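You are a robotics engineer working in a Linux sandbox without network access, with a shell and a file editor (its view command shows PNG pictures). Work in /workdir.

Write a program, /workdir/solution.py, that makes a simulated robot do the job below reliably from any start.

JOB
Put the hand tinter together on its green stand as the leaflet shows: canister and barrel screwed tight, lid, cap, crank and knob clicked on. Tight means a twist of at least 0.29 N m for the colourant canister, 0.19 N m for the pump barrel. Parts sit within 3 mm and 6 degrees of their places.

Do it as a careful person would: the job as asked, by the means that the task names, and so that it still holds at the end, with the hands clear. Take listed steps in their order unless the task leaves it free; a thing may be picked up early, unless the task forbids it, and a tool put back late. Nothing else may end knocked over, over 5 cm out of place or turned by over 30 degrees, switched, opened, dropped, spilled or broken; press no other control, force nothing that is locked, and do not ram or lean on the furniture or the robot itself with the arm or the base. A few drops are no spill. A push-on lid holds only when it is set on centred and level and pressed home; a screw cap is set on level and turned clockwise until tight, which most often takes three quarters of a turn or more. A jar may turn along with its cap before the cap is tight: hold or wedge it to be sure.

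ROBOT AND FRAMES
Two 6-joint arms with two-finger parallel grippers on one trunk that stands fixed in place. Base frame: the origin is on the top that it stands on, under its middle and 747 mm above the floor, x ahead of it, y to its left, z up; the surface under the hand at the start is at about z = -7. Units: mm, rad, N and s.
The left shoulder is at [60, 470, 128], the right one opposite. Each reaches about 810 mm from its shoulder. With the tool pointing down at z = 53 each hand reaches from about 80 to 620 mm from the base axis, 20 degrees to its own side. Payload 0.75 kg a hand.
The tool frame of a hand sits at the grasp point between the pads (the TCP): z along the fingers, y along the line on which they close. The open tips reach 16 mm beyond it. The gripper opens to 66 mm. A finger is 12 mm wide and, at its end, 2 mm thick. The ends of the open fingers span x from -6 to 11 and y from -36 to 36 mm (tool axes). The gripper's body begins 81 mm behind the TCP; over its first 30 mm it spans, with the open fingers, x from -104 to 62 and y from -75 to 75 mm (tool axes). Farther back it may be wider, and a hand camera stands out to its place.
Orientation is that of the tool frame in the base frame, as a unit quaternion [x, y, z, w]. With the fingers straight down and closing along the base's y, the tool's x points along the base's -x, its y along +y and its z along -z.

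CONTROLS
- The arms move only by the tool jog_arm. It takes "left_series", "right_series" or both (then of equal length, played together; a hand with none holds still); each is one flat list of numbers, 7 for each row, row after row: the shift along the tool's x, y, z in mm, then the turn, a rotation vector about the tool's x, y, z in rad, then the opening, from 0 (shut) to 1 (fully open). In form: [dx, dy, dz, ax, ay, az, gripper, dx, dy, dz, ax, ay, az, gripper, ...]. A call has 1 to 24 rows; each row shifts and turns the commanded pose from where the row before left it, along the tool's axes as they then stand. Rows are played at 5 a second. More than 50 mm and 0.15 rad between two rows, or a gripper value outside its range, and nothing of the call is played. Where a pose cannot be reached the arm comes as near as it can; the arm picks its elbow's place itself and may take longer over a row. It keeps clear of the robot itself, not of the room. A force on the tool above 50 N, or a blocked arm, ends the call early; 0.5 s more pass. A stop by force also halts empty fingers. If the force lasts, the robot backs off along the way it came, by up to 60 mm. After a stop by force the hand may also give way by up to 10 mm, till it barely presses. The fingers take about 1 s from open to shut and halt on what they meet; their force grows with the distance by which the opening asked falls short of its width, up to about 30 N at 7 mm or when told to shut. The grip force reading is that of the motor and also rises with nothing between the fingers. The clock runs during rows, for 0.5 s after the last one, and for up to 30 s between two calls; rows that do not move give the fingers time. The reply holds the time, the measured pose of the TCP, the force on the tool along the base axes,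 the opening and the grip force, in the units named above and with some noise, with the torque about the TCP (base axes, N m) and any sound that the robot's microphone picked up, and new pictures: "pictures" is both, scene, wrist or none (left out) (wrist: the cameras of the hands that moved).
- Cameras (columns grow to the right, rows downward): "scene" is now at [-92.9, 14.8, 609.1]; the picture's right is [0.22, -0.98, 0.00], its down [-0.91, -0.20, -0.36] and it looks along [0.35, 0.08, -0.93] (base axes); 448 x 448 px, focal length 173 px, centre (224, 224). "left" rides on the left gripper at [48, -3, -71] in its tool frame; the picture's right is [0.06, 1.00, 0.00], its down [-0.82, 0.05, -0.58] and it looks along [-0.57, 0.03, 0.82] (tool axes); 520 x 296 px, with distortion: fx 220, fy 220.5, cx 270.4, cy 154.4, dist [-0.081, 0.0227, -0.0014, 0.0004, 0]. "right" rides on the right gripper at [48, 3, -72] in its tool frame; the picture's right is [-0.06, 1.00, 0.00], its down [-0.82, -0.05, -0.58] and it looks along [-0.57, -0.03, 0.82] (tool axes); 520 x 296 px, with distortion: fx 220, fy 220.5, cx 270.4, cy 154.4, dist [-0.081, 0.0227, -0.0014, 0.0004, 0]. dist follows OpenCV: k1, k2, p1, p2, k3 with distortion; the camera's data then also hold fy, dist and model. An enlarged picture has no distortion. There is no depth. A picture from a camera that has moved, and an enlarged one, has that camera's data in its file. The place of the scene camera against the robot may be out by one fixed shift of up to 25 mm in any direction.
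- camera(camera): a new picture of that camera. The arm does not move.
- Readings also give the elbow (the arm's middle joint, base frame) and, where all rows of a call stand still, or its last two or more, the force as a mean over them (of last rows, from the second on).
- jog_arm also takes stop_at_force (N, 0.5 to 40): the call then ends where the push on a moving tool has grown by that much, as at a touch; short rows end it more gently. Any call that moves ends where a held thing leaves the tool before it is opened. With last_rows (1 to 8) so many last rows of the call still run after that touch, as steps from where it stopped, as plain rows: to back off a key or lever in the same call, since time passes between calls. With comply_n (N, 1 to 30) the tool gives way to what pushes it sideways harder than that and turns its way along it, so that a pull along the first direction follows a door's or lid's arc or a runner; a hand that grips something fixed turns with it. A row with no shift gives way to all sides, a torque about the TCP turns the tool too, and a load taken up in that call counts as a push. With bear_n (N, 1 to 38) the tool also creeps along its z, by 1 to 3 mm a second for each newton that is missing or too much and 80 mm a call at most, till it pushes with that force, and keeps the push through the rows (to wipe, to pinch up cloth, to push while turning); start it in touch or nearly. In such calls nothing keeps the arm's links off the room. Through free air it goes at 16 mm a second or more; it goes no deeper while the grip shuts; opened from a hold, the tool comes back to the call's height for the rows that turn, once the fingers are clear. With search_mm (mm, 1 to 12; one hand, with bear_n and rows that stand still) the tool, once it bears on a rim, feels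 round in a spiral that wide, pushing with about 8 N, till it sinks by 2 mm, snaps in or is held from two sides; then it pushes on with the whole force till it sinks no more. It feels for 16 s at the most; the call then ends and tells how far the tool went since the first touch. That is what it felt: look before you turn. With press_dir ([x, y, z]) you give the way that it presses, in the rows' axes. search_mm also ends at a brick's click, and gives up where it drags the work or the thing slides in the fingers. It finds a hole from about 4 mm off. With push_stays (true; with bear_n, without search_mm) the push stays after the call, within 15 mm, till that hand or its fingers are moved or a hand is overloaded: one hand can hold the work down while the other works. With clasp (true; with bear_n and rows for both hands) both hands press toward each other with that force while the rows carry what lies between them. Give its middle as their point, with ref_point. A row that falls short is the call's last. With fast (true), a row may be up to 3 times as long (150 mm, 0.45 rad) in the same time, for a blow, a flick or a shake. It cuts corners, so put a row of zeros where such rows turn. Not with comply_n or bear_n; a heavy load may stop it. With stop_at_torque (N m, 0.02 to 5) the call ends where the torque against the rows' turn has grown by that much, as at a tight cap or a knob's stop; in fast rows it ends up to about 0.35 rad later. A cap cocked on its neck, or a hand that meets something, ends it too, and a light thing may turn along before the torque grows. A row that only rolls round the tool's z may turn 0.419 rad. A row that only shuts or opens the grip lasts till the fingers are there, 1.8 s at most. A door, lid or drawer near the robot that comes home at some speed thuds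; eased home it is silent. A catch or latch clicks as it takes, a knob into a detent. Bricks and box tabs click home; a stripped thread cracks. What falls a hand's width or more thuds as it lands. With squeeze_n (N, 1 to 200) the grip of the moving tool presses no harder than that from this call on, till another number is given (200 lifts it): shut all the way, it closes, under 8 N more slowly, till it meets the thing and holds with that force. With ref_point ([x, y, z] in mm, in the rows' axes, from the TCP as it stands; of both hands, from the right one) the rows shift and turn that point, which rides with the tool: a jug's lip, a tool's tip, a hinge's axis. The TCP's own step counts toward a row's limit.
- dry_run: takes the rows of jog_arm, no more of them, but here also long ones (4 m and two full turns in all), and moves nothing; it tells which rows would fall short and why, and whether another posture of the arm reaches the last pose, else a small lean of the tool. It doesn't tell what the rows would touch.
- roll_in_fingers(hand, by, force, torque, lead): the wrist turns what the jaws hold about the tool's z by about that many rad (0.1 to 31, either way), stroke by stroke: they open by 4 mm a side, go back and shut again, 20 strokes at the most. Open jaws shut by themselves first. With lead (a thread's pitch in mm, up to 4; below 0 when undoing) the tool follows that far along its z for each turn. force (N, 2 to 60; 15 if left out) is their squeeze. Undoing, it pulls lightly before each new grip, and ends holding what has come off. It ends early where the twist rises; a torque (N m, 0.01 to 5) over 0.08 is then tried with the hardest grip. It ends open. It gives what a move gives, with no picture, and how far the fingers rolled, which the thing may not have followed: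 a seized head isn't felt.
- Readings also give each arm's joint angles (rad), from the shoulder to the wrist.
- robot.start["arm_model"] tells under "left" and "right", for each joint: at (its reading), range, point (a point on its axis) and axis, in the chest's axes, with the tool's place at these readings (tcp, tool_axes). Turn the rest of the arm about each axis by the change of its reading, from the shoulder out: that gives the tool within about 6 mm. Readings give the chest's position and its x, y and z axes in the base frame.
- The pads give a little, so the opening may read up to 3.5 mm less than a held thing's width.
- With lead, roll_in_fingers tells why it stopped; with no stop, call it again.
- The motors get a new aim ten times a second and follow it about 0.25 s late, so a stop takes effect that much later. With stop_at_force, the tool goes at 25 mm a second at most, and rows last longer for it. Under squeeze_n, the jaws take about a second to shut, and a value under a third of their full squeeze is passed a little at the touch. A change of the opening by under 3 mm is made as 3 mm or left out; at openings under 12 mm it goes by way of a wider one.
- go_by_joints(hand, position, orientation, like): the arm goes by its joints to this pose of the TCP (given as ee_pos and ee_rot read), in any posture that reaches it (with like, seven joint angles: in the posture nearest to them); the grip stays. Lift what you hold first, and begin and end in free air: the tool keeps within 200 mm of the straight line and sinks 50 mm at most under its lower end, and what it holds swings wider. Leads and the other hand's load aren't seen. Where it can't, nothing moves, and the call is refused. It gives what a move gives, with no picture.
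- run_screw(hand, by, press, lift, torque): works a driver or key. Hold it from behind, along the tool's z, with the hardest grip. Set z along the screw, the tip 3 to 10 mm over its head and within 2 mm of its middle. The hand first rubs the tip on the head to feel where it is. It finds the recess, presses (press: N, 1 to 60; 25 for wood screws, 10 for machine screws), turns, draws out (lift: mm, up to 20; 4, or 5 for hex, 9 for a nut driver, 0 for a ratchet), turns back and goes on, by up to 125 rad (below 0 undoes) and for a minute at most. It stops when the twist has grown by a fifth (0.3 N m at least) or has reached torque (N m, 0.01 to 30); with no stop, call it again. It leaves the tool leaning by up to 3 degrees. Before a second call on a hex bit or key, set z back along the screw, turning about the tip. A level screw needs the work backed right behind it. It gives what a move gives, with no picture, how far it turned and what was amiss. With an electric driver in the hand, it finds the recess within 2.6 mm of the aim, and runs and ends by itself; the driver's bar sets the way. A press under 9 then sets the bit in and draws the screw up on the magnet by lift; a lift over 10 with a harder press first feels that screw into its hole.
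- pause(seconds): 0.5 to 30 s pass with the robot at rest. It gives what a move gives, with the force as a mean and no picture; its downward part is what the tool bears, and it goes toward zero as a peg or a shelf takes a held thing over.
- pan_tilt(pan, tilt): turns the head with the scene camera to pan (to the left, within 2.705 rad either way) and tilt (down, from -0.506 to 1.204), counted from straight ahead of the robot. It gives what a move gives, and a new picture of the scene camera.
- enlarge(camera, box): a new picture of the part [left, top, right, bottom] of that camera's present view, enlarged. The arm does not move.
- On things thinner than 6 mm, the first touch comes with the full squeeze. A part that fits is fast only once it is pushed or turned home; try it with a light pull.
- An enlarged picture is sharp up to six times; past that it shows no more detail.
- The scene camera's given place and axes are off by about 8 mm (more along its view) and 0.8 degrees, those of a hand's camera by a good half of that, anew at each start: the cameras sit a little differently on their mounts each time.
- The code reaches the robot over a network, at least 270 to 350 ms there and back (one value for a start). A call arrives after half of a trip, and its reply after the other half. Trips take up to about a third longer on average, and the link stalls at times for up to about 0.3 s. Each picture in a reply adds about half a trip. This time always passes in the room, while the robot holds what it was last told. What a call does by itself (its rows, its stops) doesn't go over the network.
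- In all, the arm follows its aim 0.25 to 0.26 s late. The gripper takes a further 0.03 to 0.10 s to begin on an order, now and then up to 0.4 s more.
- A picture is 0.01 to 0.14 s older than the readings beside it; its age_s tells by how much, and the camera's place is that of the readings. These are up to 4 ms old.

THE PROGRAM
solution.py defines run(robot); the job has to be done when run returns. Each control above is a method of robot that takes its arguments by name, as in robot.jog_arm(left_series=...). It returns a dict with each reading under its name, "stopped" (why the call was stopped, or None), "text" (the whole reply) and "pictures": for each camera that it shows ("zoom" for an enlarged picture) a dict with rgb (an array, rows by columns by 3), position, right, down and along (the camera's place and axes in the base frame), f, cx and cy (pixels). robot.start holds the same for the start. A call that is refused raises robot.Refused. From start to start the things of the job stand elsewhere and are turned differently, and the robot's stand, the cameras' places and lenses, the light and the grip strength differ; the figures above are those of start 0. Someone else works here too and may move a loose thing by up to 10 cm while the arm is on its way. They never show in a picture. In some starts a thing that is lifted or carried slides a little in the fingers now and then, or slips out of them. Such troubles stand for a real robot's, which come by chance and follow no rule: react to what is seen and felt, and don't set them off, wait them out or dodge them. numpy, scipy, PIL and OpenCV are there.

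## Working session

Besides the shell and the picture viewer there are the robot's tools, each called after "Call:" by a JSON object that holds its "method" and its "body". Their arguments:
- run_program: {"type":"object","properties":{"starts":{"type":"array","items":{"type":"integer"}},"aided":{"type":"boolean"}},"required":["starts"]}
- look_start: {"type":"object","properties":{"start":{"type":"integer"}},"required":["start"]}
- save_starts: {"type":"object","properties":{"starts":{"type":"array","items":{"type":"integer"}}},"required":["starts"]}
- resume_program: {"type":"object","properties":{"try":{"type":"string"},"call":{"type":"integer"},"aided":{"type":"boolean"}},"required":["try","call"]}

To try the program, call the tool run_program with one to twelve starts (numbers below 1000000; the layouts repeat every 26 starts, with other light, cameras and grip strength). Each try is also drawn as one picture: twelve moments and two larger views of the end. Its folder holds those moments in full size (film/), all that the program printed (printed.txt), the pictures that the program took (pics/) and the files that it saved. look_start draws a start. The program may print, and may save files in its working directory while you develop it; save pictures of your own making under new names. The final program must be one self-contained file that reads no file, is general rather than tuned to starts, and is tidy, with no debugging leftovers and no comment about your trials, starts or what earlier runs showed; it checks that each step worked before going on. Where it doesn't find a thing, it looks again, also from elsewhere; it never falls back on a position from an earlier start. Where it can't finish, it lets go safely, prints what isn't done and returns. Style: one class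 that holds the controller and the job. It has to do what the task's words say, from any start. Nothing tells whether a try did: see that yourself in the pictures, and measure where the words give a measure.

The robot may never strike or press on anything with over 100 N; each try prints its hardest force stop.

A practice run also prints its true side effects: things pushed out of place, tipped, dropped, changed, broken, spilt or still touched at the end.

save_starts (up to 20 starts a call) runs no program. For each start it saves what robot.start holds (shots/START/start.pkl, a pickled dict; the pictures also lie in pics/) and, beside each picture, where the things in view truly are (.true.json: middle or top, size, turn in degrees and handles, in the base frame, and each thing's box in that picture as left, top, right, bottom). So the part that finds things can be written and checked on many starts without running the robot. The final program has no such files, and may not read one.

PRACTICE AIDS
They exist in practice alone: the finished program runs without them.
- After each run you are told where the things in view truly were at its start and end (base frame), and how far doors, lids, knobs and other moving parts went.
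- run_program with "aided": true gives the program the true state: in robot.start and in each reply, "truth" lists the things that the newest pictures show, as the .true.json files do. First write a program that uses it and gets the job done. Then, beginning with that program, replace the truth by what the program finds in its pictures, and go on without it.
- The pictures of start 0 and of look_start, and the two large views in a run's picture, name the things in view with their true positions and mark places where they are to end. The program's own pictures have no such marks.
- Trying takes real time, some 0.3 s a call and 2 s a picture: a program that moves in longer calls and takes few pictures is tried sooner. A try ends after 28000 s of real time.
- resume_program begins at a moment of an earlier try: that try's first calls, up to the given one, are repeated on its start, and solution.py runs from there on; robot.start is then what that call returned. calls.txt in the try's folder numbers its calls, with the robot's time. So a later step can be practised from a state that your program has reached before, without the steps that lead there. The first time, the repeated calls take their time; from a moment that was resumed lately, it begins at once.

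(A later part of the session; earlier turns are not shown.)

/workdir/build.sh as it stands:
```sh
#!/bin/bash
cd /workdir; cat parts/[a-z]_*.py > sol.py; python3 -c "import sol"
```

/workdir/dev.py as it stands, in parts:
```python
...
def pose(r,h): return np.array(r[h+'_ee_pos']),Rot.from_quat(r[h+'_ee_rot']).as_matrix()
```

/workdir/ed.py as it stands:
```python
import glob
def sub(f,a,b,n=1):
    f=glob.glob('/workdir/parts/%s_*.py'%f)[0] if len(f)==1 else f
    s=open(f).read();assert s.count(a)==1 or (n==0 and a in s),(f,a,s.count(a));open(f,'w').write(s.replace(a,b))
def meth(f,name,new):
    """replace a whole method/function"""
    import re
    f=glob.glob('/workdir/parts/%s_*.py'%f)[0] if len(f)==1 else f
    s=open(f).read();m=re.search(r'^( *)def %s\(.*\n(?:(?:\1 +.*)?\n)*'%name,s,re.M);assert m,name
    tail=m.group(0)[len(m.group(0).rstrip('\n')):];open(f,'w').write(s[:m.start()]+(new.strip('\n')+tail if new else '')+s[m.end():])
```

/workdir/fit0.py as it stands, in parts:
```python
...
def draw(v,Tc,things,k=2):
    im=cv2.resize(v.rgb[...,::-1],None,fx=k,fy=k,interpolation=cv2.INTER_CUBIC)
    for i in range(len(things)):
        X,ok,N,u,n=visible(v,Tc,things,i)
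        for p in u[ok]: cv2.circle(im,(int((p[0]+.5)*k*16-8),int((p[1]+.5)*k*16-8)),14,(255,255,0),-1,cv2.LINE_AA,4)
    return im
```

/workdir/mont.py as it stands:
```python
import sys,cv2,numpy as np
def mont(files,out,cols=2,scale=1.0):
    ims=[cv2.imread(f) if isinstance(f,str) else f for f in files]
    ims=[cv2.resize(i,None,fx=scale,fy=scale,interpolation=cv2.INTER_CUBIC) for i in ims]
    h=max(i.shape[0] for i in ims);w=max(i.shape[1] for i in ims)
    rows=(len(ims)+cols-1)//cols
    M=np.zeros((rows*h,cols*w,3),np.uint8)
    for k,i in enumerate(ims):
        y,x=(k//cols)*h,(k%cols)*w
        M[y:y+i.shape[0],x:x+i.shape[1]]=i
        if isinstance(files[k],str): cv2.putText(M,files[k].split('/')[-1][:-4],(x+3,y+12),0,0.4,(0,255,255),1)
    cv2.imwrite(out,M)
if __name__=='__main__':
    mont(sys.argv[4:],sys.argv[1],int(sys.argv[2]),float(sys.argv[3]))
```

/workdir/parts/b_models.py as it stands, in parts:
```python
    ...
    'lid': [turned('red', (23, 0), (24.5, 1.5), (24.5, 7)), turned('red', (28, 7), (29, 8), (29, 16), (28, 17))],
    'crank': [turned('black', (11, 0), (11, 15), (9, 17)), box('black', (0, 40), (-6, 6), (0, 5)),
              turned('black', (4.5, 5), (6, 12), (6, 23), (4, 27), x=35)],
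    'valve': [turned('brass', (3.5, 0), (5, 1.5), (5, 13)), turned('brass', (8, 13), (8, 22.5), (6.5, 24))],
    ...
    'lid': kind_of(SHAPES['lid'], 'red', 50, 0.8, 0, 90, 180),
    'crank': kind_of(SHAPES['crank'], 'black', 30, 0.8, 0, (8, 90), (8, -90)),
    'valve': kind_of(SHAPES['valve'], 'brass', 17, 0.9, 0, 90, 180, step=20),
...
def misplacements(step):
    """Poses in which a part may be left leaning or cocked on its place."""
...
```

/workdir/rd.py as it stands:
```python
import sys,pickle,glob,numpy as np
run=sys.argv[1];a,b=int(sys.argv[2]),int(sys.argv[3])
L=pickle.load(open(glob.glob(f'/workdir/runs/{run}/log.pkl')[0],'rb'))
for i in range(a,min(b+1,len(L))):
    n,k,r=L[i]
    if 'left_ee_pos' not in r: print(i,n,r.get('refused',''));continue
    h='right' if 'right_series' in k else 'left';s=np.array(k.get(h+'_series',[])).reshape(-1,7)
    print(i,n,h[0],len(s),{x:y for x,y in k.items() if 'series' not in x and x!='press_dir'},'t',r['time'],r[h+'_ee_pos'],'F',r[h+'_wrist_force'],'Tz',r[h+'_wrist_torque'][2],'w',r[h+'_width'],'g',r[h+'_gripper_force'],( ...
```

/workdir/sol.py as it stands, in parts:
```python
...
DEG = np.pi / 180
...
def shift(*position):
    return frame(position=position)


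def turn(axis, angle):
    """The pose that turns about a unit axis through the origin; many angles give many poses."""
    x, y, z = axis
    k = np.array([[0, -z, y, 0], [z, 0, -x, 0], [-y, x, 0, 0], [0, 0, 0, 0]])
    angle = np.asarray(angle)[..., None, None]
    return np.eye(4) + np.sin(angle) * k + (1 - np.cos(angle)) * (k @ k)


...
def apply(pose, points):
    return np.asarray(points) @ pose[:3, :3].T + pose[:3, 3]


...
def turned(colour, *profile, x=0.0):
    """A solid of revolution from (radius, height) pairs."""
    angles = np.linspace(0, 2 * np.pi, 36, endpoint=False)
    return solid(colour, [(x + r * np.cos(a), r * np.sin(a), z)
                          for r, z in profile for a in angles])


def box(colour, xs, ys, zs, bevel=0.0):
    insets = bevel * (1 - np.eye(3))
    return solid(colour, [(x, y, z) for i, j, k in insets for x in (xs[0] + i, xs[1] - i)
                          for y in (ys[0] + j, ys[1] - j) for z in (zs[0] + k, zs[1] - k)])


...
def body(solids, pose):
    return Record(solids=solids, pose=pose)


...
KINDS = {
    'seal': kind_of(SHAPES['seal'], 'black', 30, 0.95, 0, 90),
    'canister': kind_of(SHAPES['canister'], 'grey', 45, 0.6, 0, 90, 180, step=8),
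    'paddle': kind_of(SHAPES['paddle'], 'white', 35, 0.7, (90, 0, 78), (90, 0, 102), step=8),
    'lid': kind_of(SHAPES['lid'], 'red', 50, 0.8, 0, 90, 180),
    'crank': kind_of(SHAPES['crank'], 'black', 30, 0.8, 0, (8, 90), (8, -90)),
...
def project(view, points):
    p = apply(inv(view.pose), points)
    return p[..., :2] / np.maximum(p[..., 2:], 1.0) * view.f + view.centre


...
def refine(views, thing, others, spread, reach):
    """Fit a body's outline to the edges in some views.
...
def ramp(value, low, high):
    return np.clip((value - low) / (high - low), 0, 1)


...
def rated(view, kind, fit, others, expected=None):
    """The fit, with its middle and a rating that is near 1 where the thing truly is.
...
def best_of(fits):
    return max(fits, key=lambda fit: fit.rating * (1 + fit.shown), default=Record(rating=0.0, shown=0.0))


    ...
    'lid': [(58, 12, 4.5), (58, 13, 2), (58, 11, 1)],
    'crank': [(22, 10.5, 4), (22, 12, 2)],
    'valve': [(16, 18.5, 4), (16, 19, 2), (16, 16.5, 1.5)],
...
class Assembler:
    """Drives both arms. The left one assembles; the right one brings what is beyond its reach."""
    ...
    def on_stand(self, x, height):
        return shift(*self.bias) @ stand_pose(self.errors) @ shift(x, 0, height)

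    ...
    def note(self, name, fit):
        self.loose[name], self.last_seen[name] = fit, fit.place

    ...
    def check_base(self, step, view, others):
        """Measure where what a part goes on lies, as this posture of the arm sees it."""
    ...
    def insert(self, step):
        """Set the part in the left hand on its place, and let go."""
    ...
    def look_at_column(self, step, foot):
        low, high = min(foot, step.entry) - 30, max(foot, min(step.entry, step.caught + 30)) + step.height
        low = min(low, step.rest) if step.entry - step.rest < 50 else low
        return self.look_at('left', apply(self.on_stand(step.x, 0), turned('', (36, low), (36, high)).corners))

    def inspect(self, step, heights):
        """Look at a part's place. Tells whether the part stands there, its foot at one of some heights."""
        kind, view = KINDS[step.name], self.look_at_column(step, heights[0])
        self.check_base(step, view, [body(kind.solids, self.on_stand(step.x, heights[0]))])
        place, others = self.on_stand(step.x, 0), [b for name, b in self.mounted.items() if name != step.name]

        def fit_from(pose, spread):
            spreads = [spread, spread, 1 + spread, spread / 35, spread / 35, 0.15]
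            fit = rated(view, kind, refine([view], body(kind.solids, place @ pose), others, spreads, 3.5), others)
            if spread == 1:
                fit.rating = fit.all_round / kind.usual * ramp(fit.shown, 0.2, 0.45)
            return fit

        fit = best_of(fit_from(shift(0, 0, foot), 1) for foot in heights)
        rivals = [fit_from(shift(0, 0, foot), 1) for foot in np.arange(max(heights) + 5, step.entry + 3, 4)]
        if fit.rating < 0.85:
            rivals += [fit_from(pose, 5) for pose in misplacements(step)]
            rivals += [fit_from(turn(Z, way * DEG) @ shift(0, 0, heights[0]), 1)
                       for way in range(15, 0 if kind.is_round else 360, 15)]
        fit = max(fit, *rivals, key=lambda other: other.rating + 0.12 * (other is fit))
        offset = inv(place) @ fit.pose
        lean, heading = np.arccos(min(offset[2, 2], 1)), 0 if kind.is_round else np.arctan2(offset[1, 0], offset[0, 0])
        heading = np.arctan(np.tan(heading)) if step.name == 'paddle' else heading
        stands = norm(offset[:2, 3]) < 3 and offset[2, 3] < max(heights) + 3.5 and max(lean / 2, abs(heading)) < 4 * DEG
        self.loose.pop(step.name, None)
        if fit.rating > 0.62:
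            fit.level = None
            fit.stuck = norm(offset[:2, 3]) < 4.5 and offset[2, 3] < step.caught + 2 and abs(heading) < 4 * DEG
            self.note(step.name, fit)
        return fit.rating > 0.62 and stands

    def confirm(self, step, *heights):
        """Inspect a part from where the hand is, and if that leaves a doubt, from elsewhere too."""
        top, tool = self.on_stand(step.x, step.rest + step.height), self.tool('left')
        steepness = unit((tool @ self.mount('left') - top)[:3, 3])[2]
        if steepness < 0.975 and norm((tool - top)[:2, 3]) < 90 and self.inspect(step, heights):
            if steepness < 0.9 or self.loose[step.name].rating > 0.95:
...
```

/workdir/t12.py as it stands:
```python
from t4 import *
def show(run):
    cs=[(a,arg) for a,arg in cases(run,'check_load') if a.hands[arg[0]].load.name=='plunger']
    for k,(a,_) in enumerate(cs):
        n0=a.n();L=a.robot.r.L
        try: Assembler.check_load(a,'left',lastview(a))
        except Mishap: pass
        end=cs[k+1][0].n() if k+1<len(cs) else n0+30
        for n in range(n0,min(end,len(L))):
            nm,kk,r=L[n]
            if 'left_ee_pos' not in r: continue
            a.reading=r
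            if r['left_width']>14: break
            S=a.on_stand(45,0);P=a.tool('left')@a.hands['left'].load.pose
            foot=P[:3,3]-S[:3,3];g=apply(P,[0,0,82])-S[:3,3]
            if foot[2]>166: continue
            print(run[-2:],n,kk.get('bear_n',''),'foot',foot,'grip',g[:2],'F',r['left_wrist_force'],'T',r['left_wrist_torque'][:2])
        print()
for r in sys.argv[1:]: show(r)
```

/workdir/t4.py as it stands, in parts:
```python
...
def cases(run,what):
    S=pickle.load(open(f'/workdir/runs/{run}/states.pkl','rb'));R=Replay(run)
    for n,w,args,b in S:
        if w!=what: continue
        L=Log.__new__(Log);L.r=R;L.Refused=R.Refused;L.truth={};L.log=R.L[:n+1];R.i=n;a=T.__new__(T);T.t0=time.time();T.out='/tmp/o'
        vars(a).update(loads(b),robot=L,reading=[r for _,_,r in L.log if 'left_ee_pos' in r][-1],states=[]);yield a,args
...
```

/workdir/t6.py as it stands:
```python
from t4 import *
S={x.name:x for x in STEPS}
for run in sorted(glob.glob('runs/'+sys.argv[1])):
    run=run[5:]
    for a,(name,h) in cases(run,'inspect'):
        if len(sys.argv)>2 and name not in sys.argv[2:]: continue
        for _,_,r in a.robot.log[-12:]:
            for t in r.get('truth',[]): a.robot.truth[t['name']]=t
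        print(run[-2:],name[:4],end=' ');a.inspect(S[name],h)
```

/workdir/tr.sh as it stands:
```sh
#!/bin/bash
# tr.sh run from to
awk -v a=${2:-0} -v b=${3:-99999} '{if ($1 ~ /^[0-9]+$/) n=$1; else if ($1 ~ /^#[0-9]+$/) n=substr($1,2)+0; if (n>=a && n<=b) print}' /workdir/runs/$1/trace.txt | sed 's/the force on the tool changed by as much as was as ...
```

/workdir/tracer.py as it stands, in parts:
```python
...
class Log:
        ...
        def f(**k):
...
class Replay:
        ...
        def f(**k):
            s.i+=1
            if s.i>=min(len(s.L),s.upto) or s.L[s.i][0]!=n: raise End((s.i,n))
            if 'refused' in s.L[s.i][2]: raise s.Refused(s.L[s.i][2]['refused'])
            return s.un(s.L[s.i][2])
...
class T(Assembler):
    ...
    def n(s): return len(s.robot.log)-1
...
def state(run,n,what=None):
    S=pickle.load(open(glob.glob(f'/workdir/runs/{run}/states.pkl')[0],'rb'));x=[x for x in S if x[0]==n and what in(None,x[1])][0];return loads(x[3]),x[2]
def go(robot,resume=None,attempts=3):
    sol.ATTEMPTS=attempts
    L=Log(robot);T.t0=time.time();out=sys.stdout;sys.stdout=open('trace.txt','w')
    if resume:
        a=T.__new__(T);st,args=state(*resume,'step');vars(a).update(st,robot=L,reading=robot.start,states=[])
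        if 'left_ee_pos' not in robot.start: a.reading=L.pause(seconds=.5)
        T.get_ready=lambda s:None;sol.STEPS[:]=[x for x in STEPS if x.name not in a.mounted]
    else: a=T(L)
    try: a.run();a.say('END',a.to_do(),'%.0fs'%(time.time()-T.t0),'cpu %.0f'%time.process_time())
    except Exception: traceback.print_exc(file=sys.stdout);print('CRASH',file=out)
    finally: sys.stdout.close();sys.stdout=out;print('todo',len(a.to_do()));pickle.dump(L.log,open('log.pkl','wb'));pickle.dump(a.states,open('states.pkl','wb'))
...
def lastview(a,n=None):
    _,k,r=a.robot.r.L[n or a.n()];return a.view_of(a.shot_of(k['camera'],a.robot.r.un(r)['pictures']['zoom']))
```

```bash
cd /workdir && rm -f /tmp/o/*; python3 t6.py '041_start[98]' crank lid > /dev/null; python3 t6.py '041_start2' collar crank >/dev/null; grep cran /tmp/o6.txt | cut -c1-120; ls /tmp/o; python3 mont.py /tmp/m.jpg 3 1 /tmp/o/v0384* /tmp/o/v0456* /tmp/o/v0247* /tmp/o/v0250* /tmp/o/v0346* /tmp/o/v0798*; ./tr.sh 041_start8 215 440 | grep -v -E "base|settle|survey" | cut -c1-130
```

```text
t0 cran 358 t617  True r0.90 s0.67 sh0.95 [ 1.1 -0.5 -0.2] [0.5 0. 2.4] T [18. 3.] yaw0 tilt1 foot197
t1 cran 298 t544  True r0.78 s0.64 sh1.00 [ 0.8 -0.4 0.9] [0.3 0.1 0.9] T [15. 2.] yaw0 tilt0 foot199
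t1 cran 311 t564  True r0.91 s0.63 sh1.00 [ 0.9 -0.3 0.1] [-0.2 -0.3 -0.1] T [15. 3.] yaw0 tilt0 foot198
10 cran 353 t634  True r0.72 s0.62 sh0.97 [0.5 0.7 1.1] [ 0.6 0.5 -1.8] T [ 12. -10.] yaw-0 tilt0 foot200
10 cran 367 t656  True r0.88 s0.60 sh1.00 [ 0.8 0. -0.2] [-0.3 -0.2 -0.7] T [ 12. -10.] yaw-0 tilt0 foot199
t2 cran 297 t532  True r0.76 s0.59 sh0.95 [ 1. -0. 1.5] [ 0.3 -0.2 -0.7] T [11. 9.] yaw-0 tilt0 foot201
t2 cran 310 t554  True r0.90 s0.61 sh1.00 [ 0.6 -0.3 0.2] [-0.1 0.2 -2.3] T [11. 8.] yaw-1 tilt0 foot200
t3 cran 322 t613  True r0.89 s0.70 sh0.92 [ 0.8 -0.3 0.4] [-0.7 -0.5 -1.3] T [13. -5.] yaw1 tilt0 foot200
t3 cran 337 t633  True r1.08 s0.82 sh0.65 [0.9 0.1 0.1] [-0.5 -0.6 -1.7] T [13. -5.] yaw1 tilt0 foot199
t4 cran 310 t617  True r0.85 s0.66 sh1.00 [ 0.7 -0.8 -0.4] [ 0.3 -0.3 1.1] T [13. -4.] yaw-1 tilt0 foot197
10 cran 316 t678  True r0.75 s0.61 sh0.97 [ 1. -0.4 0.8] [0.4 0.1 2. ] T [ 13. -10.] yaw3 tilt0 foot199
10 cran 327 t697  True r0.88 s0.59 sh1.00 [ 0.7 -0.3 -0. ] [-0.7 -0. 1.6] T [12. -9.] yaw3 tilt0 foot198
11 cran 350 t656  True r0.76 s0.62 sh1.00 [ 1.2 -0.2 0.7] [ 0.2 -0.2 1.7] T [17. 2.] yaw1 tilt0 foot198
11 cran 361 t676  True r0.92 s0.62 sh0.90 [0.8 0.1 0.3] [-0.6 -0.5 -1.3] T [16. 3.] yaw-1 tilt0 foot197
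t2 cran 343 t673  True r0.90 s0.63 sh1.00 [ 1.2 -0.1 0.4] [-0.3 -0.2 -0.6] T [15. 0.] yaw-1 tilt0 foot200
t2 cran 356 t693  True r0.89 s0.60 sh1.00 [0.8 0.3 0. ] [ 0.3 0.3 -0.3] T [15. -0.] yaw-1 tilt0 foot199
t3 cran 358 t726  True r0.94 s0.70 sh1.00 [ 1.1 -0. 0.1] [-0.8 -0.5 -1. ] T [12. -4.] yaw0 tilt0 foot199
t4 cran 294 t585  True r0.79 s0.64 sh1.00 [ 0.6 -0.6 0.1] [ 0.1 -0.3 0.6] T [14. -4.] yaw-0 tilt0 foot197
t4 cran 307 t608  True r0.91 s0.64 sh1.00 [0.6 0.2 0.1] [1.6 0.4 1.1] T [14. -2.] yaw-0 tilt0 foot196
t7 cran 310 t608  True r0.94 s0.65 sh1.00 [ 0.9 -0.3 0.3] [-0.4 -0.2 0.7] T [17. 2.] yaw-0 tilt0 foot200
t7 cran 327 t635  True r0.95 s0.64 sh1.00 [0.7 0.4 0.3] [0.7 0.1 1. ] T [17. 3.] yaw-0 tilt0 foot199
t8 cran 456 t961  True r0.71 s0.59 sh1.00 [0.9 0.3 0.7] [-0. -0.4 -1.6] T [15. -3.] yaw1 tilt0 foot198
t8 cran 473 t987  True r0.96 s0.67 sh1.00 [ 0.9 -0.5 0.2] [-1.3 0.5 -0.4] T [14. -2.] yaw1 tilt0 foot197
t9 cran 384 t711  False r1.03 s0.83 sh0.95 [ 2.7 -1.9 2.1] [-0.4 -0.6 -1.7] T [16. 3.] yaw-3 tilt0 foot200
t9 cran 397 t734  True r0.95 s0.66 sh0.81 [ 0.9 -0.2 0.2] [-0.2 -0.3 -0.2] T [15. 4.] yaw-4 tilt0 foot199
v0247_inspect.jpg
v0250_inspect.jpg
v0332_inspect.jpg
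v0343_inspect.jpg
v0346_inspect.jpg
v0350_inspect.jpg
v0356_inspect.jpg
v0383_inspect.jpg
v0384_inspect.jpg
v0397_inspect.jpg
v0456_inspect.jpg
v0473_inspect.jpg
v0798_inspect.jpg
 219 t474 lower 27 [-35.5 1.5 95.6] ok F [-0.3, 0.1, 10.0]
 226 t488 inspect True r0.83 s0.67 sh0.87 [-0.3 -0.2 0.8] [-0.2 0.5 1.8] T [-1. -2.] yaw1 tilt0 foot95
 226 t488 STEP lid 587s
 228 t493 look lid r1.17 moved [ 1.8 -0.2 0.1] tilt 0 sunk 0.6
 230 t495 look lid r1.14 moved [-43.1 39.6 0.9] tilt 0 sunk 1.5
 232 t498 look lid r1.14 moved [-28.5 27.5 -0.3] tilt 0 sunk 1.2
 234 t501 look lid r1.18 moved [ 0.1 0.5 -0. ] tilt 0 sunk 1.1
 241 t514 take left score 4.8 slant 0 site 15 w 56.4 [238.9 374.6 20.5]
 #243 the held thing left the tool F [0.5, -1.3, 1.0] Tz 0.02 w 0.0 
lid: it slipped out of the fingers
 246 t525 STEP lid 625s
 247 t525 inspect False r0.97 s0.79 sh1.00 [-3.1 -1.3 21.8] [-13.1 -44. -3.8] T [-10. -1.] yaw-111 tilt46 foot177
 250 t531 inspect False r0.35 s0.31 sh1.00 [ 0.3 0.2 -0.9] [0.2 0. 0.5] T [-10. -1.] yaw-111 tilt46 foot177
 250 t531 search lid
lid: it is not to be seen
 343 t776 STEP lid 872s
 346 t782 inspect False r1.12 s0.89 sh1.00 [-3.5 -0.6 21.6] [-11.4 -44.5 -4.4] T [-11. 0.] yaw-111 tilt46 foot177
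 349 t791 look lid r1.11 moved [1. 0. 0.] tilt 46 sunk 183.0
 351 t794 look lid r1.16 moved [-0.1 0.2 0.5] tilt 46 sunk 183.6
 358 t807 take left score 4.8 slant 0 site 12 w 56.7 [266.3 180. 206. ]
 361 t811 load r1.04 sh1.00 [0. 0. 1.] [ 0. -1.2 0.2]
 #379 heard: snap F [0.8, -2.5, 6.2] Tz 0.04 w 56.7 
 379 t835 lower 14 [-39.5 -0.6 176.8] ok F [0.8, -2.5, 6.2]
 383 t840 inspect True r1.20 s0.96 sh1.00 [ 0.4 -1.1 0.4] [ 0.2 0.3 -0.6] T [-1. -3.] yaw-138 tilt0 foot177
 383 t840 STEP crank 946s
 383 t840 plan left via [435.1 403.5] z0.0 -33.3 2.7s
 387 t851 look crank r0.94 moved [-0.2 0. -0.1] tilt 90 sunk -0.4
 387 t851 plan left via [340. 449.] z0.0 -22.1 2.4s
 395 t868 take left score -22.1 slant 70 site 13 w 21.1 [350.7 77.6 15.1]
 397 t873 load r0.96 sh0.74 [ 0.3 -0.1 0.5] [-0.1 -0.4 -0. ]
 404 t884 lower 4 [-337. 56.4 11.7] ok F [-1.8, 0.9, 15.6]
 409 t891 look crank r1.01 moved [-0. 0.7 -0.6] tilt 90 sunk -0.1
 411 t894 look crank r0.91 moved [-0.2 -0.3 0.1] tilt 90 sunk 0.1
 419 t908 take left score -2.9 slant 40 site 14 w 20.5 [357.4 431.7 9.8]
 424 t921 load r0.86 sh0.70 [-0.3 0.3 -0.1] [-0.3 0.2 0.3]
 434 t935 lower 4 [-41.3 -1.5 206.9] HIGH F [-1.0, 0.4, 2.2]
```

View /tmp/m.jpg

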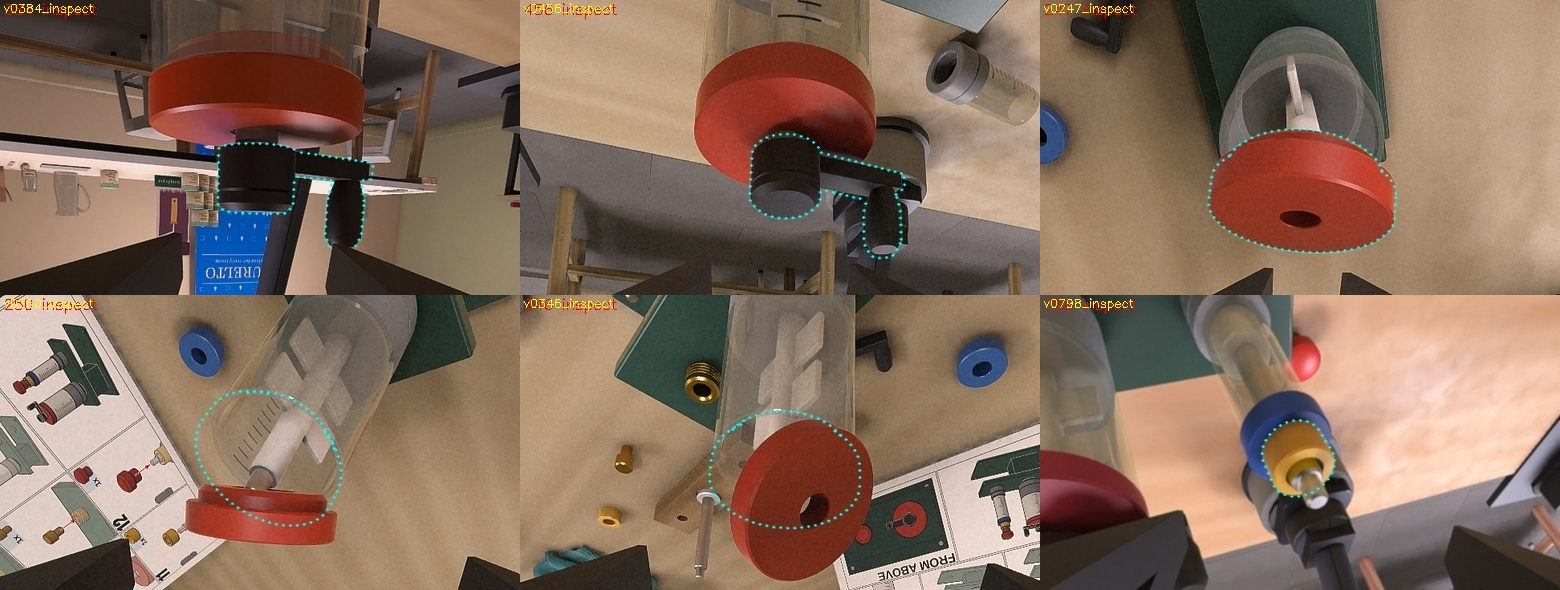

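```bash
cd /workdir && cat > /tmp/d.py <<'E'
from t4 import *
V=[]
for run in sorted(glob.glob('runs/04[01]*')):
    for a,(name,h) in cases(run[5:],'inspect'):
        if name=='crank':
            v=lastview(a,a.n()+1);st=STEPS[4];Assembler.check_base(a,st,v,[body(SHAPES[name],a.on_stand(st.x,h[0]))]);V.append((v,a.on_stand(st.x,h[0]),list(a.mounted.values())))
p=dict(R=11,H=17,ch=2,L=40,W=6,t0=0,t=5,x=35,r0=4.5,r=6,z1=12,z2=23,rt=4,top=27)
def model(R,H,ch,L,W,t0,t,x,r0,r,z1,z2,rt,top): return [turned('black',(R,0),(R,H-ch),(R-ch,H)),box('black',(0,L),(-W,W),(t0,t)),turned('black',(r0,t),(r,z1),(r,z2),(rt,top),x=x)]
def sc(p,pr=0):
    m=model(**p);F=[refine([v],body(m,P),O,[1.5,1.5,2,.02,.02,.1],2.5) for v,P,O in V]
    if pr: print(np.mean([(inv(P)@f.pose)[:3,3] for f,(v,P,O) in zip(F,V)],0))
    return np.mean([(f.support+f.all_round)/2 for f in F])
b=sc(p,1);print(len(V),b)
for d in (1,2,3):
    q={**p,'x':35+d,'L':40+d};s=sc(q);print(d,s)
    if s>b: b,best=s,q
p=best
for stp in (1,.5):
    for k in p:
        for sg in (1,-1):
            while True:
                q={**p,k:p[k]+sg*stp};s=sc(q)
                if s>b+.002: b,p=s,q
                else: break
    print(b,p)
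sc(p,1)
E
time ./py /tmp/d.py
```

```text
[ 0.9 -0.2  0. ]
25 0.65128475718337
1 0.5949078980345683
2 0.5647669167520197
3 0.5382836314661413Traceback (most recent call last):
  File "/tmp/d.py", line 17, in <module>
    p=best
      ^^^^
NameError: name 'best' is not defined

real	0m5.296s
user	0m5.304s
sys	0m0.175s
```

```bash
cd /workdir && sed -i 's/^p=best/pass/' /tmp/d.py && sed -i 's/for stp in (1,.5)/for stp in (1,1,.5,.5)/' /tmp/d.py && cat >> /tmp/d.py <<'E'
ims=[]
for v,P,O in V[::3][:8]:
    f=refine([v],body(model(**p),P),O,[1.5,1.5,2,.02,.02,.1],2.5);c=project(v,apply(P,[15,0,10])).astype(int)
    im=np.pad(draw(v,[f],3,others=False),((300,300),(300,300),(0,0)));ims.append(im[c[1]*3+90:c[1]*3+510,c[0]*3+60:c[0]*3+540])
cv2.imwrite('/tmp/m.jpg',np.vstack([np.hstack(ims[:4]),np.hstack(ims[4:8])]))
E
time ./py /tmp/d.py
```

```text
[ 0.9 -0.2  0. ]
25 0.65128475718337
1 0.5949078980345683
2 0.5647669167520197
3 0.5382836314661413
0.8025143300513006 {'R': 11, 'H': 17, 'ch': 2, 'L': 39, 'W': 5, 't0': 0, 't': 5, 'x': 35, 'r0': 3.5, 'r': 6, 'z1': 12, 'z2': 24, 'rt': 4, 'top': 27}
0.8025143300513006 {'R': 11, 'H': 17, 'ch': 2, 'L': 39, 'W': 5, 't0': 0, 't': 5, 'x': 35, 'r0': 3.5, 'r': 6, 'z1': 12, 'z2': 24, 'rt': 4, 'top': 27}
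0.8421932592469961 {'R': 11, 'H': 16.5, 'ch': 1.5, 'L': 39, 'W': 5, 't0': 0.5, 't': 5.5, 'x': 35, 'r0': 3.5, 'r': 6, 'z1': 12, 'z2': 24, 'rt': 4, 'top': 27}
0.8421932592469961 {'R': 11, 'H': 16.5, 'ch': 1.5, 'L': 39, 'W': 5, 't0': 0.5, 't': 5.5, 'x': 35, 'r0': 3.5, 'r': 6, 'z1': 12, 'z2': 24, 'rt': 4, 'top': 27}
[ 1.  -0.4 -0.1]
real	1m11.817s
user	1m11.782s
sys	0m0.203s
```

View /tmp/m.jpg

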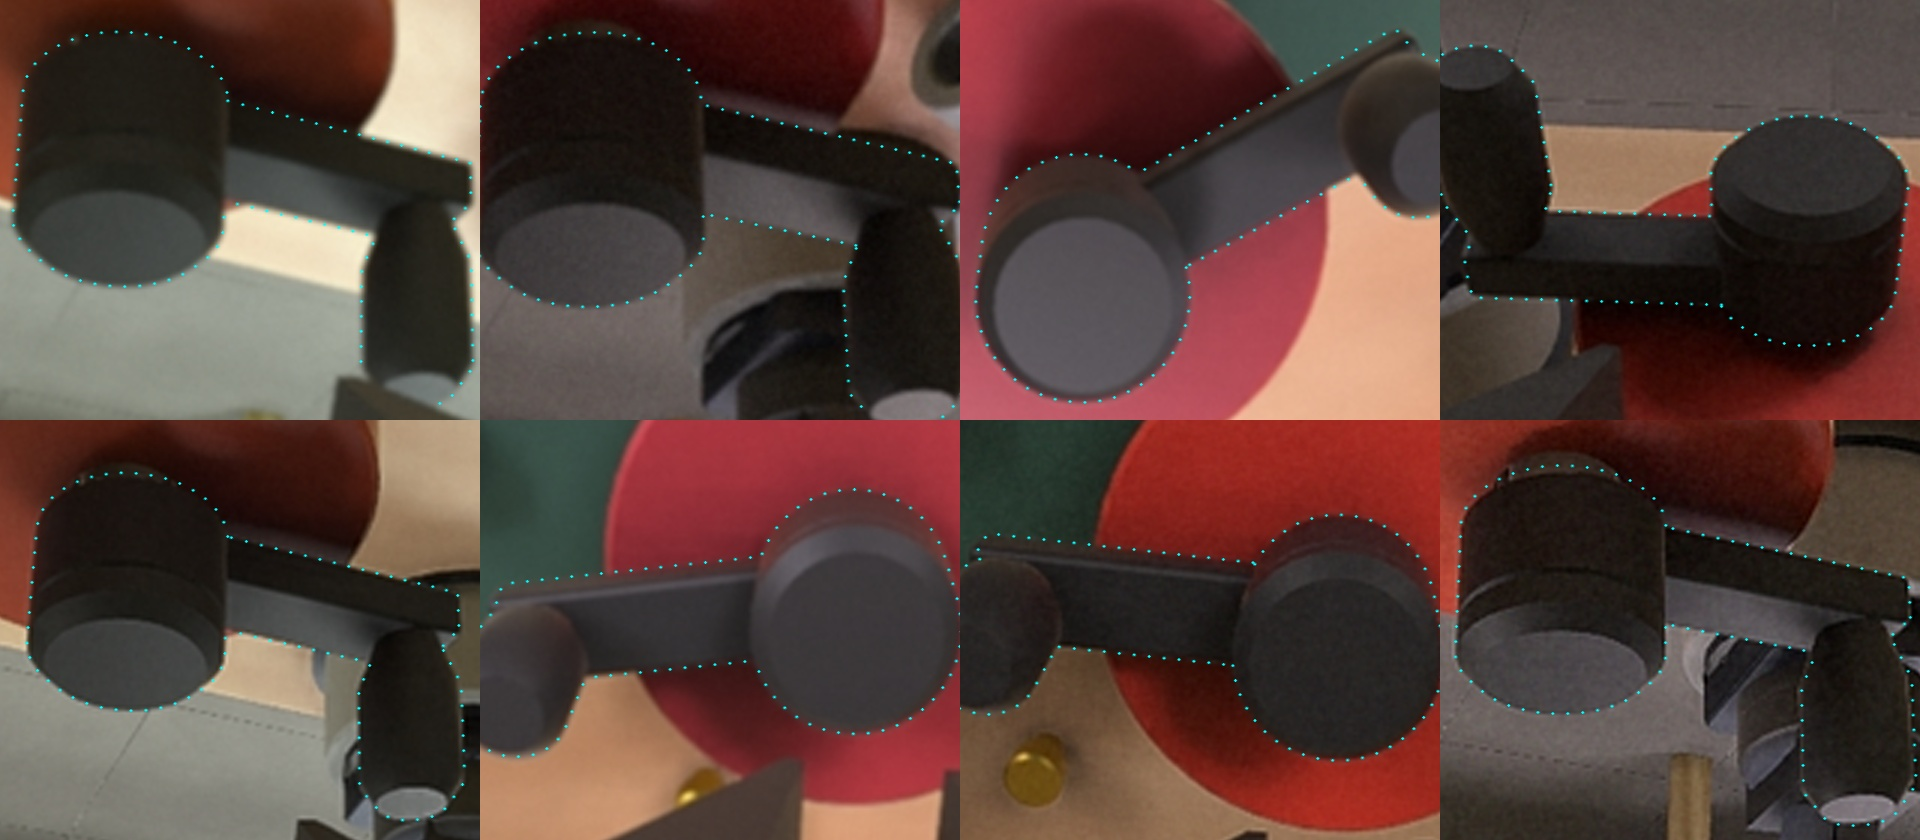

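```bash
cd /workdir && cat > /tmp/e.py <<'E'
from ed import *
sub('b',"""[turned('black', (11, 0), (11, 15), (9, 17)), box('black', (0, 40), (-6, 6), (0, 5)),
              turned('black', (4.5, 5), (6, 12), (6, 23), (4, 27), x=35)]""","""[turned('black', (11, 0), (11, 15), (9.5, 16.5)), box('black', (0, 39), (-5, 5), (0.5, 5.5)),
              turned('black', (3.5, 5.5), (6, 12), (6, 24), (4, 27), x=35)]""")
sub('b',"'black', 30, 0.8, 0, (8, 90)","'black', 30, 0.87, 0, (8, 90)")
sub('e',"[(22, 10.5, 4), (22, 12, 2)]","[(22, 10.5, 4), (22, 12.5, 2)]")
meth('h','inspect','''
    def inspect(self, step, heights):
        """Look at a part's place. Tells whether the part stands there, its foot at one of some heights."""
        kind, view = KINDS[step.name], self.look_at_column(step, heights[0])
        self.check_base(step, view, [body(kind.solids, self.on_stand(step.x, heights[0]))])
        place, others = self.on_stand(step.x, 0), [b for name, b in self.mounted.items() if name != step.name]
        known = [inv(place) @ self.loose[step.name].pose] if step.name in self.loose else []
        known = [pose for pose in known if norm(pose[:2, 3]) < 40]

        def fit_from(pose, spread):
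            spreads = [spread, spread, 1 + spread, spread / 35, spread / 35, 0.15]
            fit = refine([view], body(kind.solids, place @ pose), others, spreads, 3.5 if pose[2, 2] > 0.95 else 7)
            fit = rated(view, kind, fit, others)
            if spread == 1:
                fit.rating = fit.all_round / kind.usual * ramp(fit.shown, 0.2, 0.45)
            return fit

        fit = best_of(fit_from(shift(0, 0, foot), 1) for foot in heights)
        rivals = [fit_from(shift(0, 0, foot), 1) for foot in np.arange(max(heights) + 5, step.entry + 3, 4)]
        if fit.rating < 0.85:
            rivals += [fit_from(pose, 5) for pose in known + misplacements(step)]
            rivals += [fit_from(turn(Z, way * DEG) @ shift(0, 0, heights[0]), 1)
                       for way in range(15, 0 if kind.is_round else 360, 15)]
        fit = max(fit, *rivals, key=lambda other: other.rating + 0.12 * (other is fit))
        offset = inv(place) @ fit.pose
        lean, heading = np.arccos(min(offset[2, 2], 1)), 0 if kind.is_round else np.arctan2(offset[1, 0], offset[0, 0])
        heading = np.arctan(np.tan(heading)) if step.name == 'paddle' else heading
        stands = norm(offset[:2, 3]) < 3 and offset[2, 3] < max(heights) + 3.5 and max(lean / 2, abs(heading)) < 4 * DEG
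        if fit.rating > 0.62:
            fit.level = None
            fit.stuck = norm(offset[:2, 3]) < 4.5 and offset[2, 3] < step.caught + 2 and abs(heading) < 4 * DEG
            self.note(step.name, fit)
        elif known:
            del self.loose[step.name]
        return fit.rating > 0.62 and stands
''')
E
./py /tmp/e.py && ./build.sh && (python3 t6.py '041_start[89]' lid crank;python3 t6.py '041_start10' plunger; python3 t6.py '041_start2' collar crank) | grep -v '^ *#' | paste - - | sed 's/  */ /g; s/base.*inspect//' | cut -c1-130; cat t7.py | head -20; grep -n "STEP plunger" runs/041_start{4,8,9,10,11}/trace.txt runs/040_start{0,1}/trace.txt
```

```text
t8 lid 247 t525  False r0.98 s0.79 sh1.00 [-3.2 -1.3 21.7] [-11.7 -44.4 -7.2] T [-10. -1.] yaw-111 tilt46 foot177
t8 lid 250 t531  False r0.97 s0.80 sh0.92 [-3.1 -1.2 21.5] [-13.5 -44.2 -3.5] T [-10. -1.] yaw-111 tilt46 foot177
t8 lid 346 t782  False r1.11 s0.89 sh1.00 [-3.4 -0.5 21.5] [-11.1 -44.6 -5. ] T [-11. 0.] yaw-111 tilt46 foot177
t8 lid 383 t840  True r1.20 s0.96 sh1.00 [ 0.4 -1.1 0.4] [ 0.2 0.3 -0.6] T [-1. -3.] yaw-138 tilt0 foot177
t8 cran 456 t961  True r0.75 s0.70 sh1.00 [ 0.9 -0.3 0.5] [-0.1 0.4 0.7] T [15. -3.] yaw1 tilt0 foot198
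t8 cran 473 t987  True r1.07 s0.94 sh1.00 [ 0.9 -0.5 -0.3] [0. 0.3 0.8] T [14. -2.] yaw1 tilt0 foot197
t9 lid 332 t624  True r1.16 s0.93 sh1.00 [ 0.2 -0.8 1.1] [ 0.2 0.3 -0.2] T [-0. 6.] yaw4 tilt0 foot180
t9 lid 350 t650  True r1.20 s0.96 sh0.91 [ 0.1 -0.8 1.3] [0.2 0.1 0.3] T [-1. 5.] yaw4 tilt0 foot179
t9 cran 384 t711  True r0.89 s0.76 sh0.96 [ 1.9 -0.5 2.1] [ 1.1 0.6 -2.5] T [16. 3.] yaw-3 tilt0 foot200
t9 cran 397 t734  True r1.08 s0.91 sh0.77 [ 0.9 -0.1 0.3] [ 0.2 -0.2 -3.5] T [15. 4.] yaw-4 tilt0 foot199
10 plun 689 t1321  False r0.73 s0.39 sh1.00 [ 0.4 0.9 60.6] [ 0.5 -0.2 0.2] T [-2. -6.] yaw28 tilt2 foot159
10 plun 703 t1347  False r0.98 s0.70 sh1.00 [-0.5 -0.9 60.1] [-11.2 9.5 -0.2] T [5. 1.] yaw28 tilt14 foot156
10 plun 707 t1354  False r0.34 s0.21 sh0.89 [ 0.1 -0.4 0.2] [-0.3 -0.1 0. ] T [4. 1.] yaw28 tilt14 foot156
10 plun 711 t1361  False r0.40 s0.18 sh0.89 [-0.1 -0.2 0.2] [-0. 0. -0.1] T [4. 1.] yaw28 tilt14 foot156
t2 cran 343 t673  True r1.05 s0.92 sh1.00 [ 1.2 -0.2 0.1] [-0. -0.2 -0.1] T [15. 0.] yaw-1 tilt0 foot200
t2 cran 356 t693  True r1.01 s0.89 sh1.00 [ 0.8 0.5 -0.5] [ 0.5 0.1 -0.7] T [15. -0.] yaw-1 tilt0 foot199
t2 coll 798 t1366  True r1.04 s0.93 sh0.89 [-0. 1.8 2.1] [-3.7 -1.1 0.5] T [-1. -0.] yaw60 tilt0 foot178
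from t4 import *
F=[];rt=sol.rated
def spy(v,k,f,o,e=None): f=rt(v,k,f,o,e);f.c=contrast(v,f,k.colour,o);f.S=f.solids;F.append(f);return f
sol.rated=spy
ims=[]
for spec in sys.argv[1:]:
    run,ns=spec.split(':');ns=[int(x) for x in ns.split(',')]
    for a,(side,name,r) in cases(run,'look_over'):
        if a.n()+1 not in ns: continue
        v=lastview(a,a.n()+1);F.clear();f=a.sight_again(v,name);old=a.loose[name]
        print(run,a.n()+1,name,' | '.join('r%.2f s%.2f a%.2f c%.2f sh%.1f %s'%(f.rating,f.support,f.all_round,f.c,f.shown,(f.place-old.place).round()) for f in F))
        b=max(F,key=lambda f:f.support);ims.append(np.vstack([draw(v,[body(b.S,b.pose)],1,others=False),cv2.cvtColor(np.uint8(255*likeness(v,KINDS[name].colour)),cv2.COLOR_GRAY2BGR)]))
cv2.imwrite('/tmp/m.jpg',cv2.resize(np.hstack(ims),None,fx=min(1,3.4/len(ims)),fy=min(1,3.4/len(ims)),interpolation=cv2.INTER_AREA))
runs/041_start4/trace.txt:97: 604 t1055 STEP plunger 1198s
runs/041_start8/trace.txt:141: 694 t1360 STEP plunger 1519s
runs/041_start9/trace.txt:110: 576 t1025 STEP plunger 1219s
runs/041_start9/trace.txt:128: 638 t1138 STEP plunger 1351s
runs/041_start10/trace.txt:123: 640 t1216 STEP plunger 1402s
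runs/041_start10/trace.txt:146: 708 t1358 STEP plunger 1551s
runs/041_start10/trace.txt:159: 745 t1436 STEP plunger 1646s
runs/041_start11/trace.txt:115: 567 t1026 STEP plunger 1201s
runs/040_start0/trace.txt:118: 587 t1014 STEP plunger 1133s
runs/040_start1/trace.txt:110: 592 t1083 STEP plunger 1183s
```

```bash
cd /workdir && cat > /tmp/e.py <<'E'
from ed import *
sub('/workdir/tracer.py',"""        a=T.__new__(T);st,args=state(*resume,'step');vars(a).update(st,robot=L,reading=robot.start,states=[])
        if 'left_ee_pos' not in robot.start: a.reading=L.pause(seconds=.5)
""","""        rd=robot.start if 'left_ee_pos' in robot.start else L.pause(seconds=.5)
        def off(rc):
            r=[r for _,_,r in Replay(rc[0]).L[:rc[1]+1] if 'left_ee_pos' in r][-1];return norm(np.subtract(r['left_ee_pos'],rd['left_ee_pos']))+abs(r['time']-rd['time'])/10
        resume=min(resume,key=off);print('RESUME',resume,round(off(resume),1))
        a=T.__new__(T);st,args=state(*resume,'step');vars(a).update(st,robot=L,reading=rd,states=[])
""")
E
./py /tmp/e.py; cat > solution.py <<'E'
import sys; sys.path.insert(0,'/workdir')
import tracer
def run(robot): tracer.go(robot,resume=[('041_start10',640),('041_start9',576),('041_start11',567),('041_start4',604),('041_start5',104),('041_start6',268)])
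E
grep -E "^ *(640|641)\b" runs/041_start10/calls.txt | cut -c1-100; python3 rd.py 041_start10 639 641
```

```text
640 1216.1 s enlarge
641 1218.4 s jog_arm
639 jog_arm l 6 {} t 1215.7 [280.3, 116.7, 213.5] F [-0.4, 0.5, -2.9] Tz 0.03 w 42.6 g 0.0 
640 enlarge 
641 jog_arm l 1 {} t 1218.4 [280.5, 116.9, 215.3] F [-1.1, 1.6, -3.3] Tz -0.01 w 66.0 g 0.0 
```

Call:
{"method": "resume_program", "body": {"try": "041_start10", "call": 640, "aided": true}}

```text
start 10: the program ran to its end; ended at 1614 s after 236 calls; force stops 0; side effects: none; picture: runs/043_start10/film.png
truly, at the start (base frame, mm): canister seal middle [157.0, 67.0, -3.0], turned 17.0 degrees; stirring paddle middle [371.0, -5.0, 54.0], turned -91.0 degrees; pump valve middle [514.0, -37.0, 5.0], turned -67.0 degrees; pump plunger middle [370.0, -70.0, 50.0], turned -91.0 degrees; dose collar middle [466.0, 7.0, 0.0], turned -105.0 degrees; colourant canister middle [313.0, 314.0, 21.0], turned 137.0 degrees; canister lid middle [430.0, 250.0, 2.0], turned -5.0 degrees; stirring crank middle [382.0, 493.0, 2.0], turned 146.0 degrees; pump barrel middle [96.0, -25.0, 10.0], turned -114.0 degrees; barrel cap middle [144.0, 232.0, 2.0], turned -7.0 degrees; plunger knob middle [236.0, -99.0, 6.0], turned -4.0 degrees; leaflet middle [637.0, 243.0, 126.0], turned -86.0 degrees; teal t-shirt middle [385.0, -401.0, 25.0], its own corners (two of the hem, then the upper outer ends) [[306.0, -404.0, -5.0], [378.0, -396.0, -6.0], [433.0, -499.0, -6.0], [331.0, -323.0, -6.0]], the middle of its top edge [468.0, -424.0, -2.0], 20% lying open
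truly, at the end (base frame, mm): stirring paddle middle [273.0, 191.0, 145.0], turned -89.0 degrees; pump valve middle [272.0, 106.0, 76.0], turned 7.0 degrees; pump plunger middle [272.0, 106.0, 144.0], turned -62.0 degrees; dose collar middle [273.0, 106.0, 176.0], turned -121.0 degrees; colourant canister middle [273.0, 191.0, 124.0], turned 41.0 degrees; canister lid middle [273.0, 191.0, 179.0], turned -51.0 degrees; stirring crank middle [274.0, 176.0, 204.0], turned -88.0 degrees; pump barrel middle [272.0, 106.0, 111.0], turned 73.0 degrees; barrel cap middle [272.0, 106.0, 161.0], turned 48.0 degrees; plunger knob middle [273.0, 106.0, 200.0], turned -19.0 degrees; teal t-shirt middle [385.0, -401.0, 25.0], its own corners (two of the hem, then the upper outer ends) [[306.0, -404.0, -5.0], [378.0, -396.0, -6.0], [433.0, -499.0, -6.0], [331.0, -323.0, -6.0]], the middle of its top edge [468.0, -424.0, -2.0], 20% lying open
todo 0
```

```bash
cd /workdir; ./tr.sh 043_start10 | grep -v -E "base|look|settle|survey" | cut -c1-220; grep drive runs/043_start10/trace.txt; python3 t12.py 043_start10
```

```text
RESUME ('041_start10', 640) 0.3
 0 t1216 STEP plunger 1s
 0 t1216 plan NONE
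 6 t1231 search plunger
 #14 left hand would fall short: row 1 (row 1: joint 6 at its end (1 is at the shoulder); short by 205.0 mm and 0.873 rad; another posture of the arm reach F None Tz 0 w None 
 #15 left hand would fall short: row 1 (row 1: joint 6 at its end (1 is at the shoulder); short by 203.0 mm and 0.89 rad; another posture of the arm reache F None Tz 0 w None 
 33 t1282 take left score 5.4 slant 30 site 82 w 10.8 [369. -71.4 87.2]
 36 t1288 load r0.96 sh0.70 [ 0.1 -0.6 0.5] [-0.3 -0.3 -0.5]
 51 t1308 lower 4 [ 45.5 0.3 163.2] ok F [-2.9, 4.2, 3.8]
 59 t1322 load r0.91 sh0.70 [-0.9 0.7 2.8] [ 0.3 -1.4 0.7]
 68 t1346 drive 88.8 9:246/9 12:246/13 15:246/16 18:244/18 21:243/24 24:242/26 27:235/25 27:225/26 27:216/25 27:206/24 27:197/25 27:188/25 27:184/30 30:184/31 33:183/34 36:177/35
 73 t1353 inspect True r0.90 s0.61 sh0.85 [-0.7 -0.3 -0.4] [-0.1 0.6 0.1] T [-4. -9.] yaw29 tilt0 foot99
 79 t1367 inspect True r0.83 s0.75 sh0.89 [-0.1 0.2 -0.1] [0.2 0.1 1.1] T [-4. -8.] yaw29 tilt0 foot99
 79 t1367 STEP cap 162s
 98 t1398 take left score 8.3 slant 0 site 12 w 32.4 [152.5 225.4 16.9]
 104 t1410 load r1.00 sh0.89 [-0.3 -0.3 1. ] [-0.2 -1.8 0.1]
 123 t1437 lower 14 [ 46.1 0.6 159.8] ok F [0.6, 0.2, 9.3]
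 127 t1441 inspect True r1.12 s0.89 sh0.99 [0.6 0.4 0.9] [-0.1 -0.1 -0.6] T [-3. -8.] yaw139 tilt0 foot162
 #134 heard: snap F [-2.4, 0.8, 16.5] Tz 0.03 w 22.2 {'bear_n': 15}
 137 t1457 inspect True r1.15 s0.92 sh0.92 [0.3 0.3 0.7] [-0. 0.1 -1.6] T [-3. -8.] yaw139 tilt0 foot160
 137 t1457 STEP collar 264s
 156 t1487 take left score 0.6 slant 30 site 10 w 22.8 [470.8 10. 10. ]
 159 t1493 load r0.72 sh0.89 [-0.4 1. 0.1] [ 0.2 -0. 0.3]
 175 t1515 lower 12 [ 45.9 -0.6 175.5] ok F [-2.8, 2.4, 7.6]
 179 t1520 inspect True r0.99 s0.89 sh1.00 [0.1 1.2 0.9] [ 0.1 -0.2 -0.8] T [-4. -7.] yaw-30 tilt0 foot177
 179 t1520 STEP knob 331s
 199 t1547 take left score 7.3 slant 15 site 19 w 28.2 [243.5 -96.2 22.1]
 202 t1553 load r1.01 sh0.94 [0.2 0.3 0.4] [0.1 0.1 0. ]
 214 t1570 lower 7 [ 45.5 0. 195.3] ok F [1.5, -1.2, 10.9]
 220 t1580 inspect True r1.08 s0.92 sh1.00 [0.6 0. 0.7] [ 0.3 0.2 -1.9] T [-4. -9.] yaw72 tilt0 foot196
 #229 heard: snap F [0.3, -1.9, 28.4] Tz -0.06 w 6.0 {'bear_n': 25}
 233 t1603 inspect True r1.05 s0.89 sh0.98 [0.3 0.1 0.8] [-0.3 0.1 1.1] T [-4. -8.] yaw72 tilt0 foot195
 236 t1614 END [] 426s cpu 27
  68 t1346   drive 88.8 9:246/9 12:246/13 15:246/16 18:244/18 21:243/24 24:242/26 27:235/25 27:225/26 27:216/25 27:206/24 27:197/25 27:188/25 27:184/30 30:184/31 33:183/34 36:177/35
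10 49  foot [  0.4   1.4 164.8] grip [0.3 0.5] F [0.7, -0.2, 1.3] T [0.08, 0.06]
10 50  foot [  0.5   0.9 163.7] grip [ 0.4 -0.1] F [-1.2, 3.1, 2.4] T [-0.04, 0.14]
10 51  foot [  0.4   0.7 163.6] grip [ 0. -1.] F [-2.9, 4.2, 3.8] T [-0.06, 0.1]
10 52 9 foot [  1.2  -1.3 162.1] grip [ 0.4 -1.2] F [-0.6, 0.2, 8.7] T [0.15, -0.02]
10 53 12 foot [  0.9  -1.1 161.9] grip [ 0.3 -0.4] F [-1.1, -2.4, 13.2] T [0.13, -0.04]
10 54 15 foot [  1.   -0.7 161.5] grip [0.3 0.5] F [0.3, -2.9, 15.5] T [0.1, -0.04]
10 55 18 foot [  0.4  -0.1 160.3] grip [0.  1.2] F [-1.4, -3.0, 18.2] T [0.02, -0.14]
10 56 21 foot [  0.7  -0.2 158.7] grip [0.1 1.2] F [-0.9, -3.4, 24.5] T [-0.02, 0.01]
10 57 24 foot [  0.5   0.2 157.4] grip [-0.1  1.4] F [-2.7, -1.0, 26.2] T [-0.04, 0.02]
10 58 27 foot [  1.    1.  150.2] grip [0.9 0.8] F [-0.4, -3.3, 25.0] T [-0.07, -0.11]

10 60 27 foot [ -0.7   0.  137.5] grip [ 1.5 -0.5] F [-0.9, -3.6, 25.7] T [-0.05, -0.16]
10 61 27 foot [ -0.2   0.  128.1] grip [ 1.8 -0.1] F [0.2, -3.2, 25.2] T [-0.14, -0.19]
10 62 27 foot [ -0.7   0.1 118.2] grip [1.7 0.1] F [3.0, -3.2, 24.5] T [-0.1, -0.17]
10 63 27 foot [ -0.6   0.6 109.2] grip [1.8 0.2] F [1.8, -5.1, 25.2] T [-0.14, -0.18]
10 64 27 foot [-0.4  0.5 99.6] grip [1.8 0.6] F [0.9, -5.7, 25.1] T [-0.15, -0.1]
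10 65 27 foot [-0.3  0.4 95.9] grip [ 1.6 -0.4] F [-1.0, -4.1, 30.4] T [-0.11, -0.15]
10 66 30 foot [-0.2  0.  95.8] grip [ 1.6 -0.5] F [0.0, -3.2, 31.3] T [-0.1, -0.25]
10 67 33 foot [ 0.1 -0.3 94.8] grip [ 1.9 -0.5] F [0.5, -5.6, 34.2] T [0.02, -0.18]
10 68 36 foot [-0.3 -0.7 88.8] grip [ 1.4 -0.5] F [2.3, -3.9, 35.0] T [0.09, -0.23]
10 69  foot [-0.6 -1.5 88.1] grip [ 1.4 -1. ] F [1.2, -1.3, -1.1] T [-0.26, 0.04]
10 70  foot [-0.6 -1.5 88.1] grip [ 1.4 -1. ] F [0.8, -2.1, -2.5] T [-0.23, 0.0]
```

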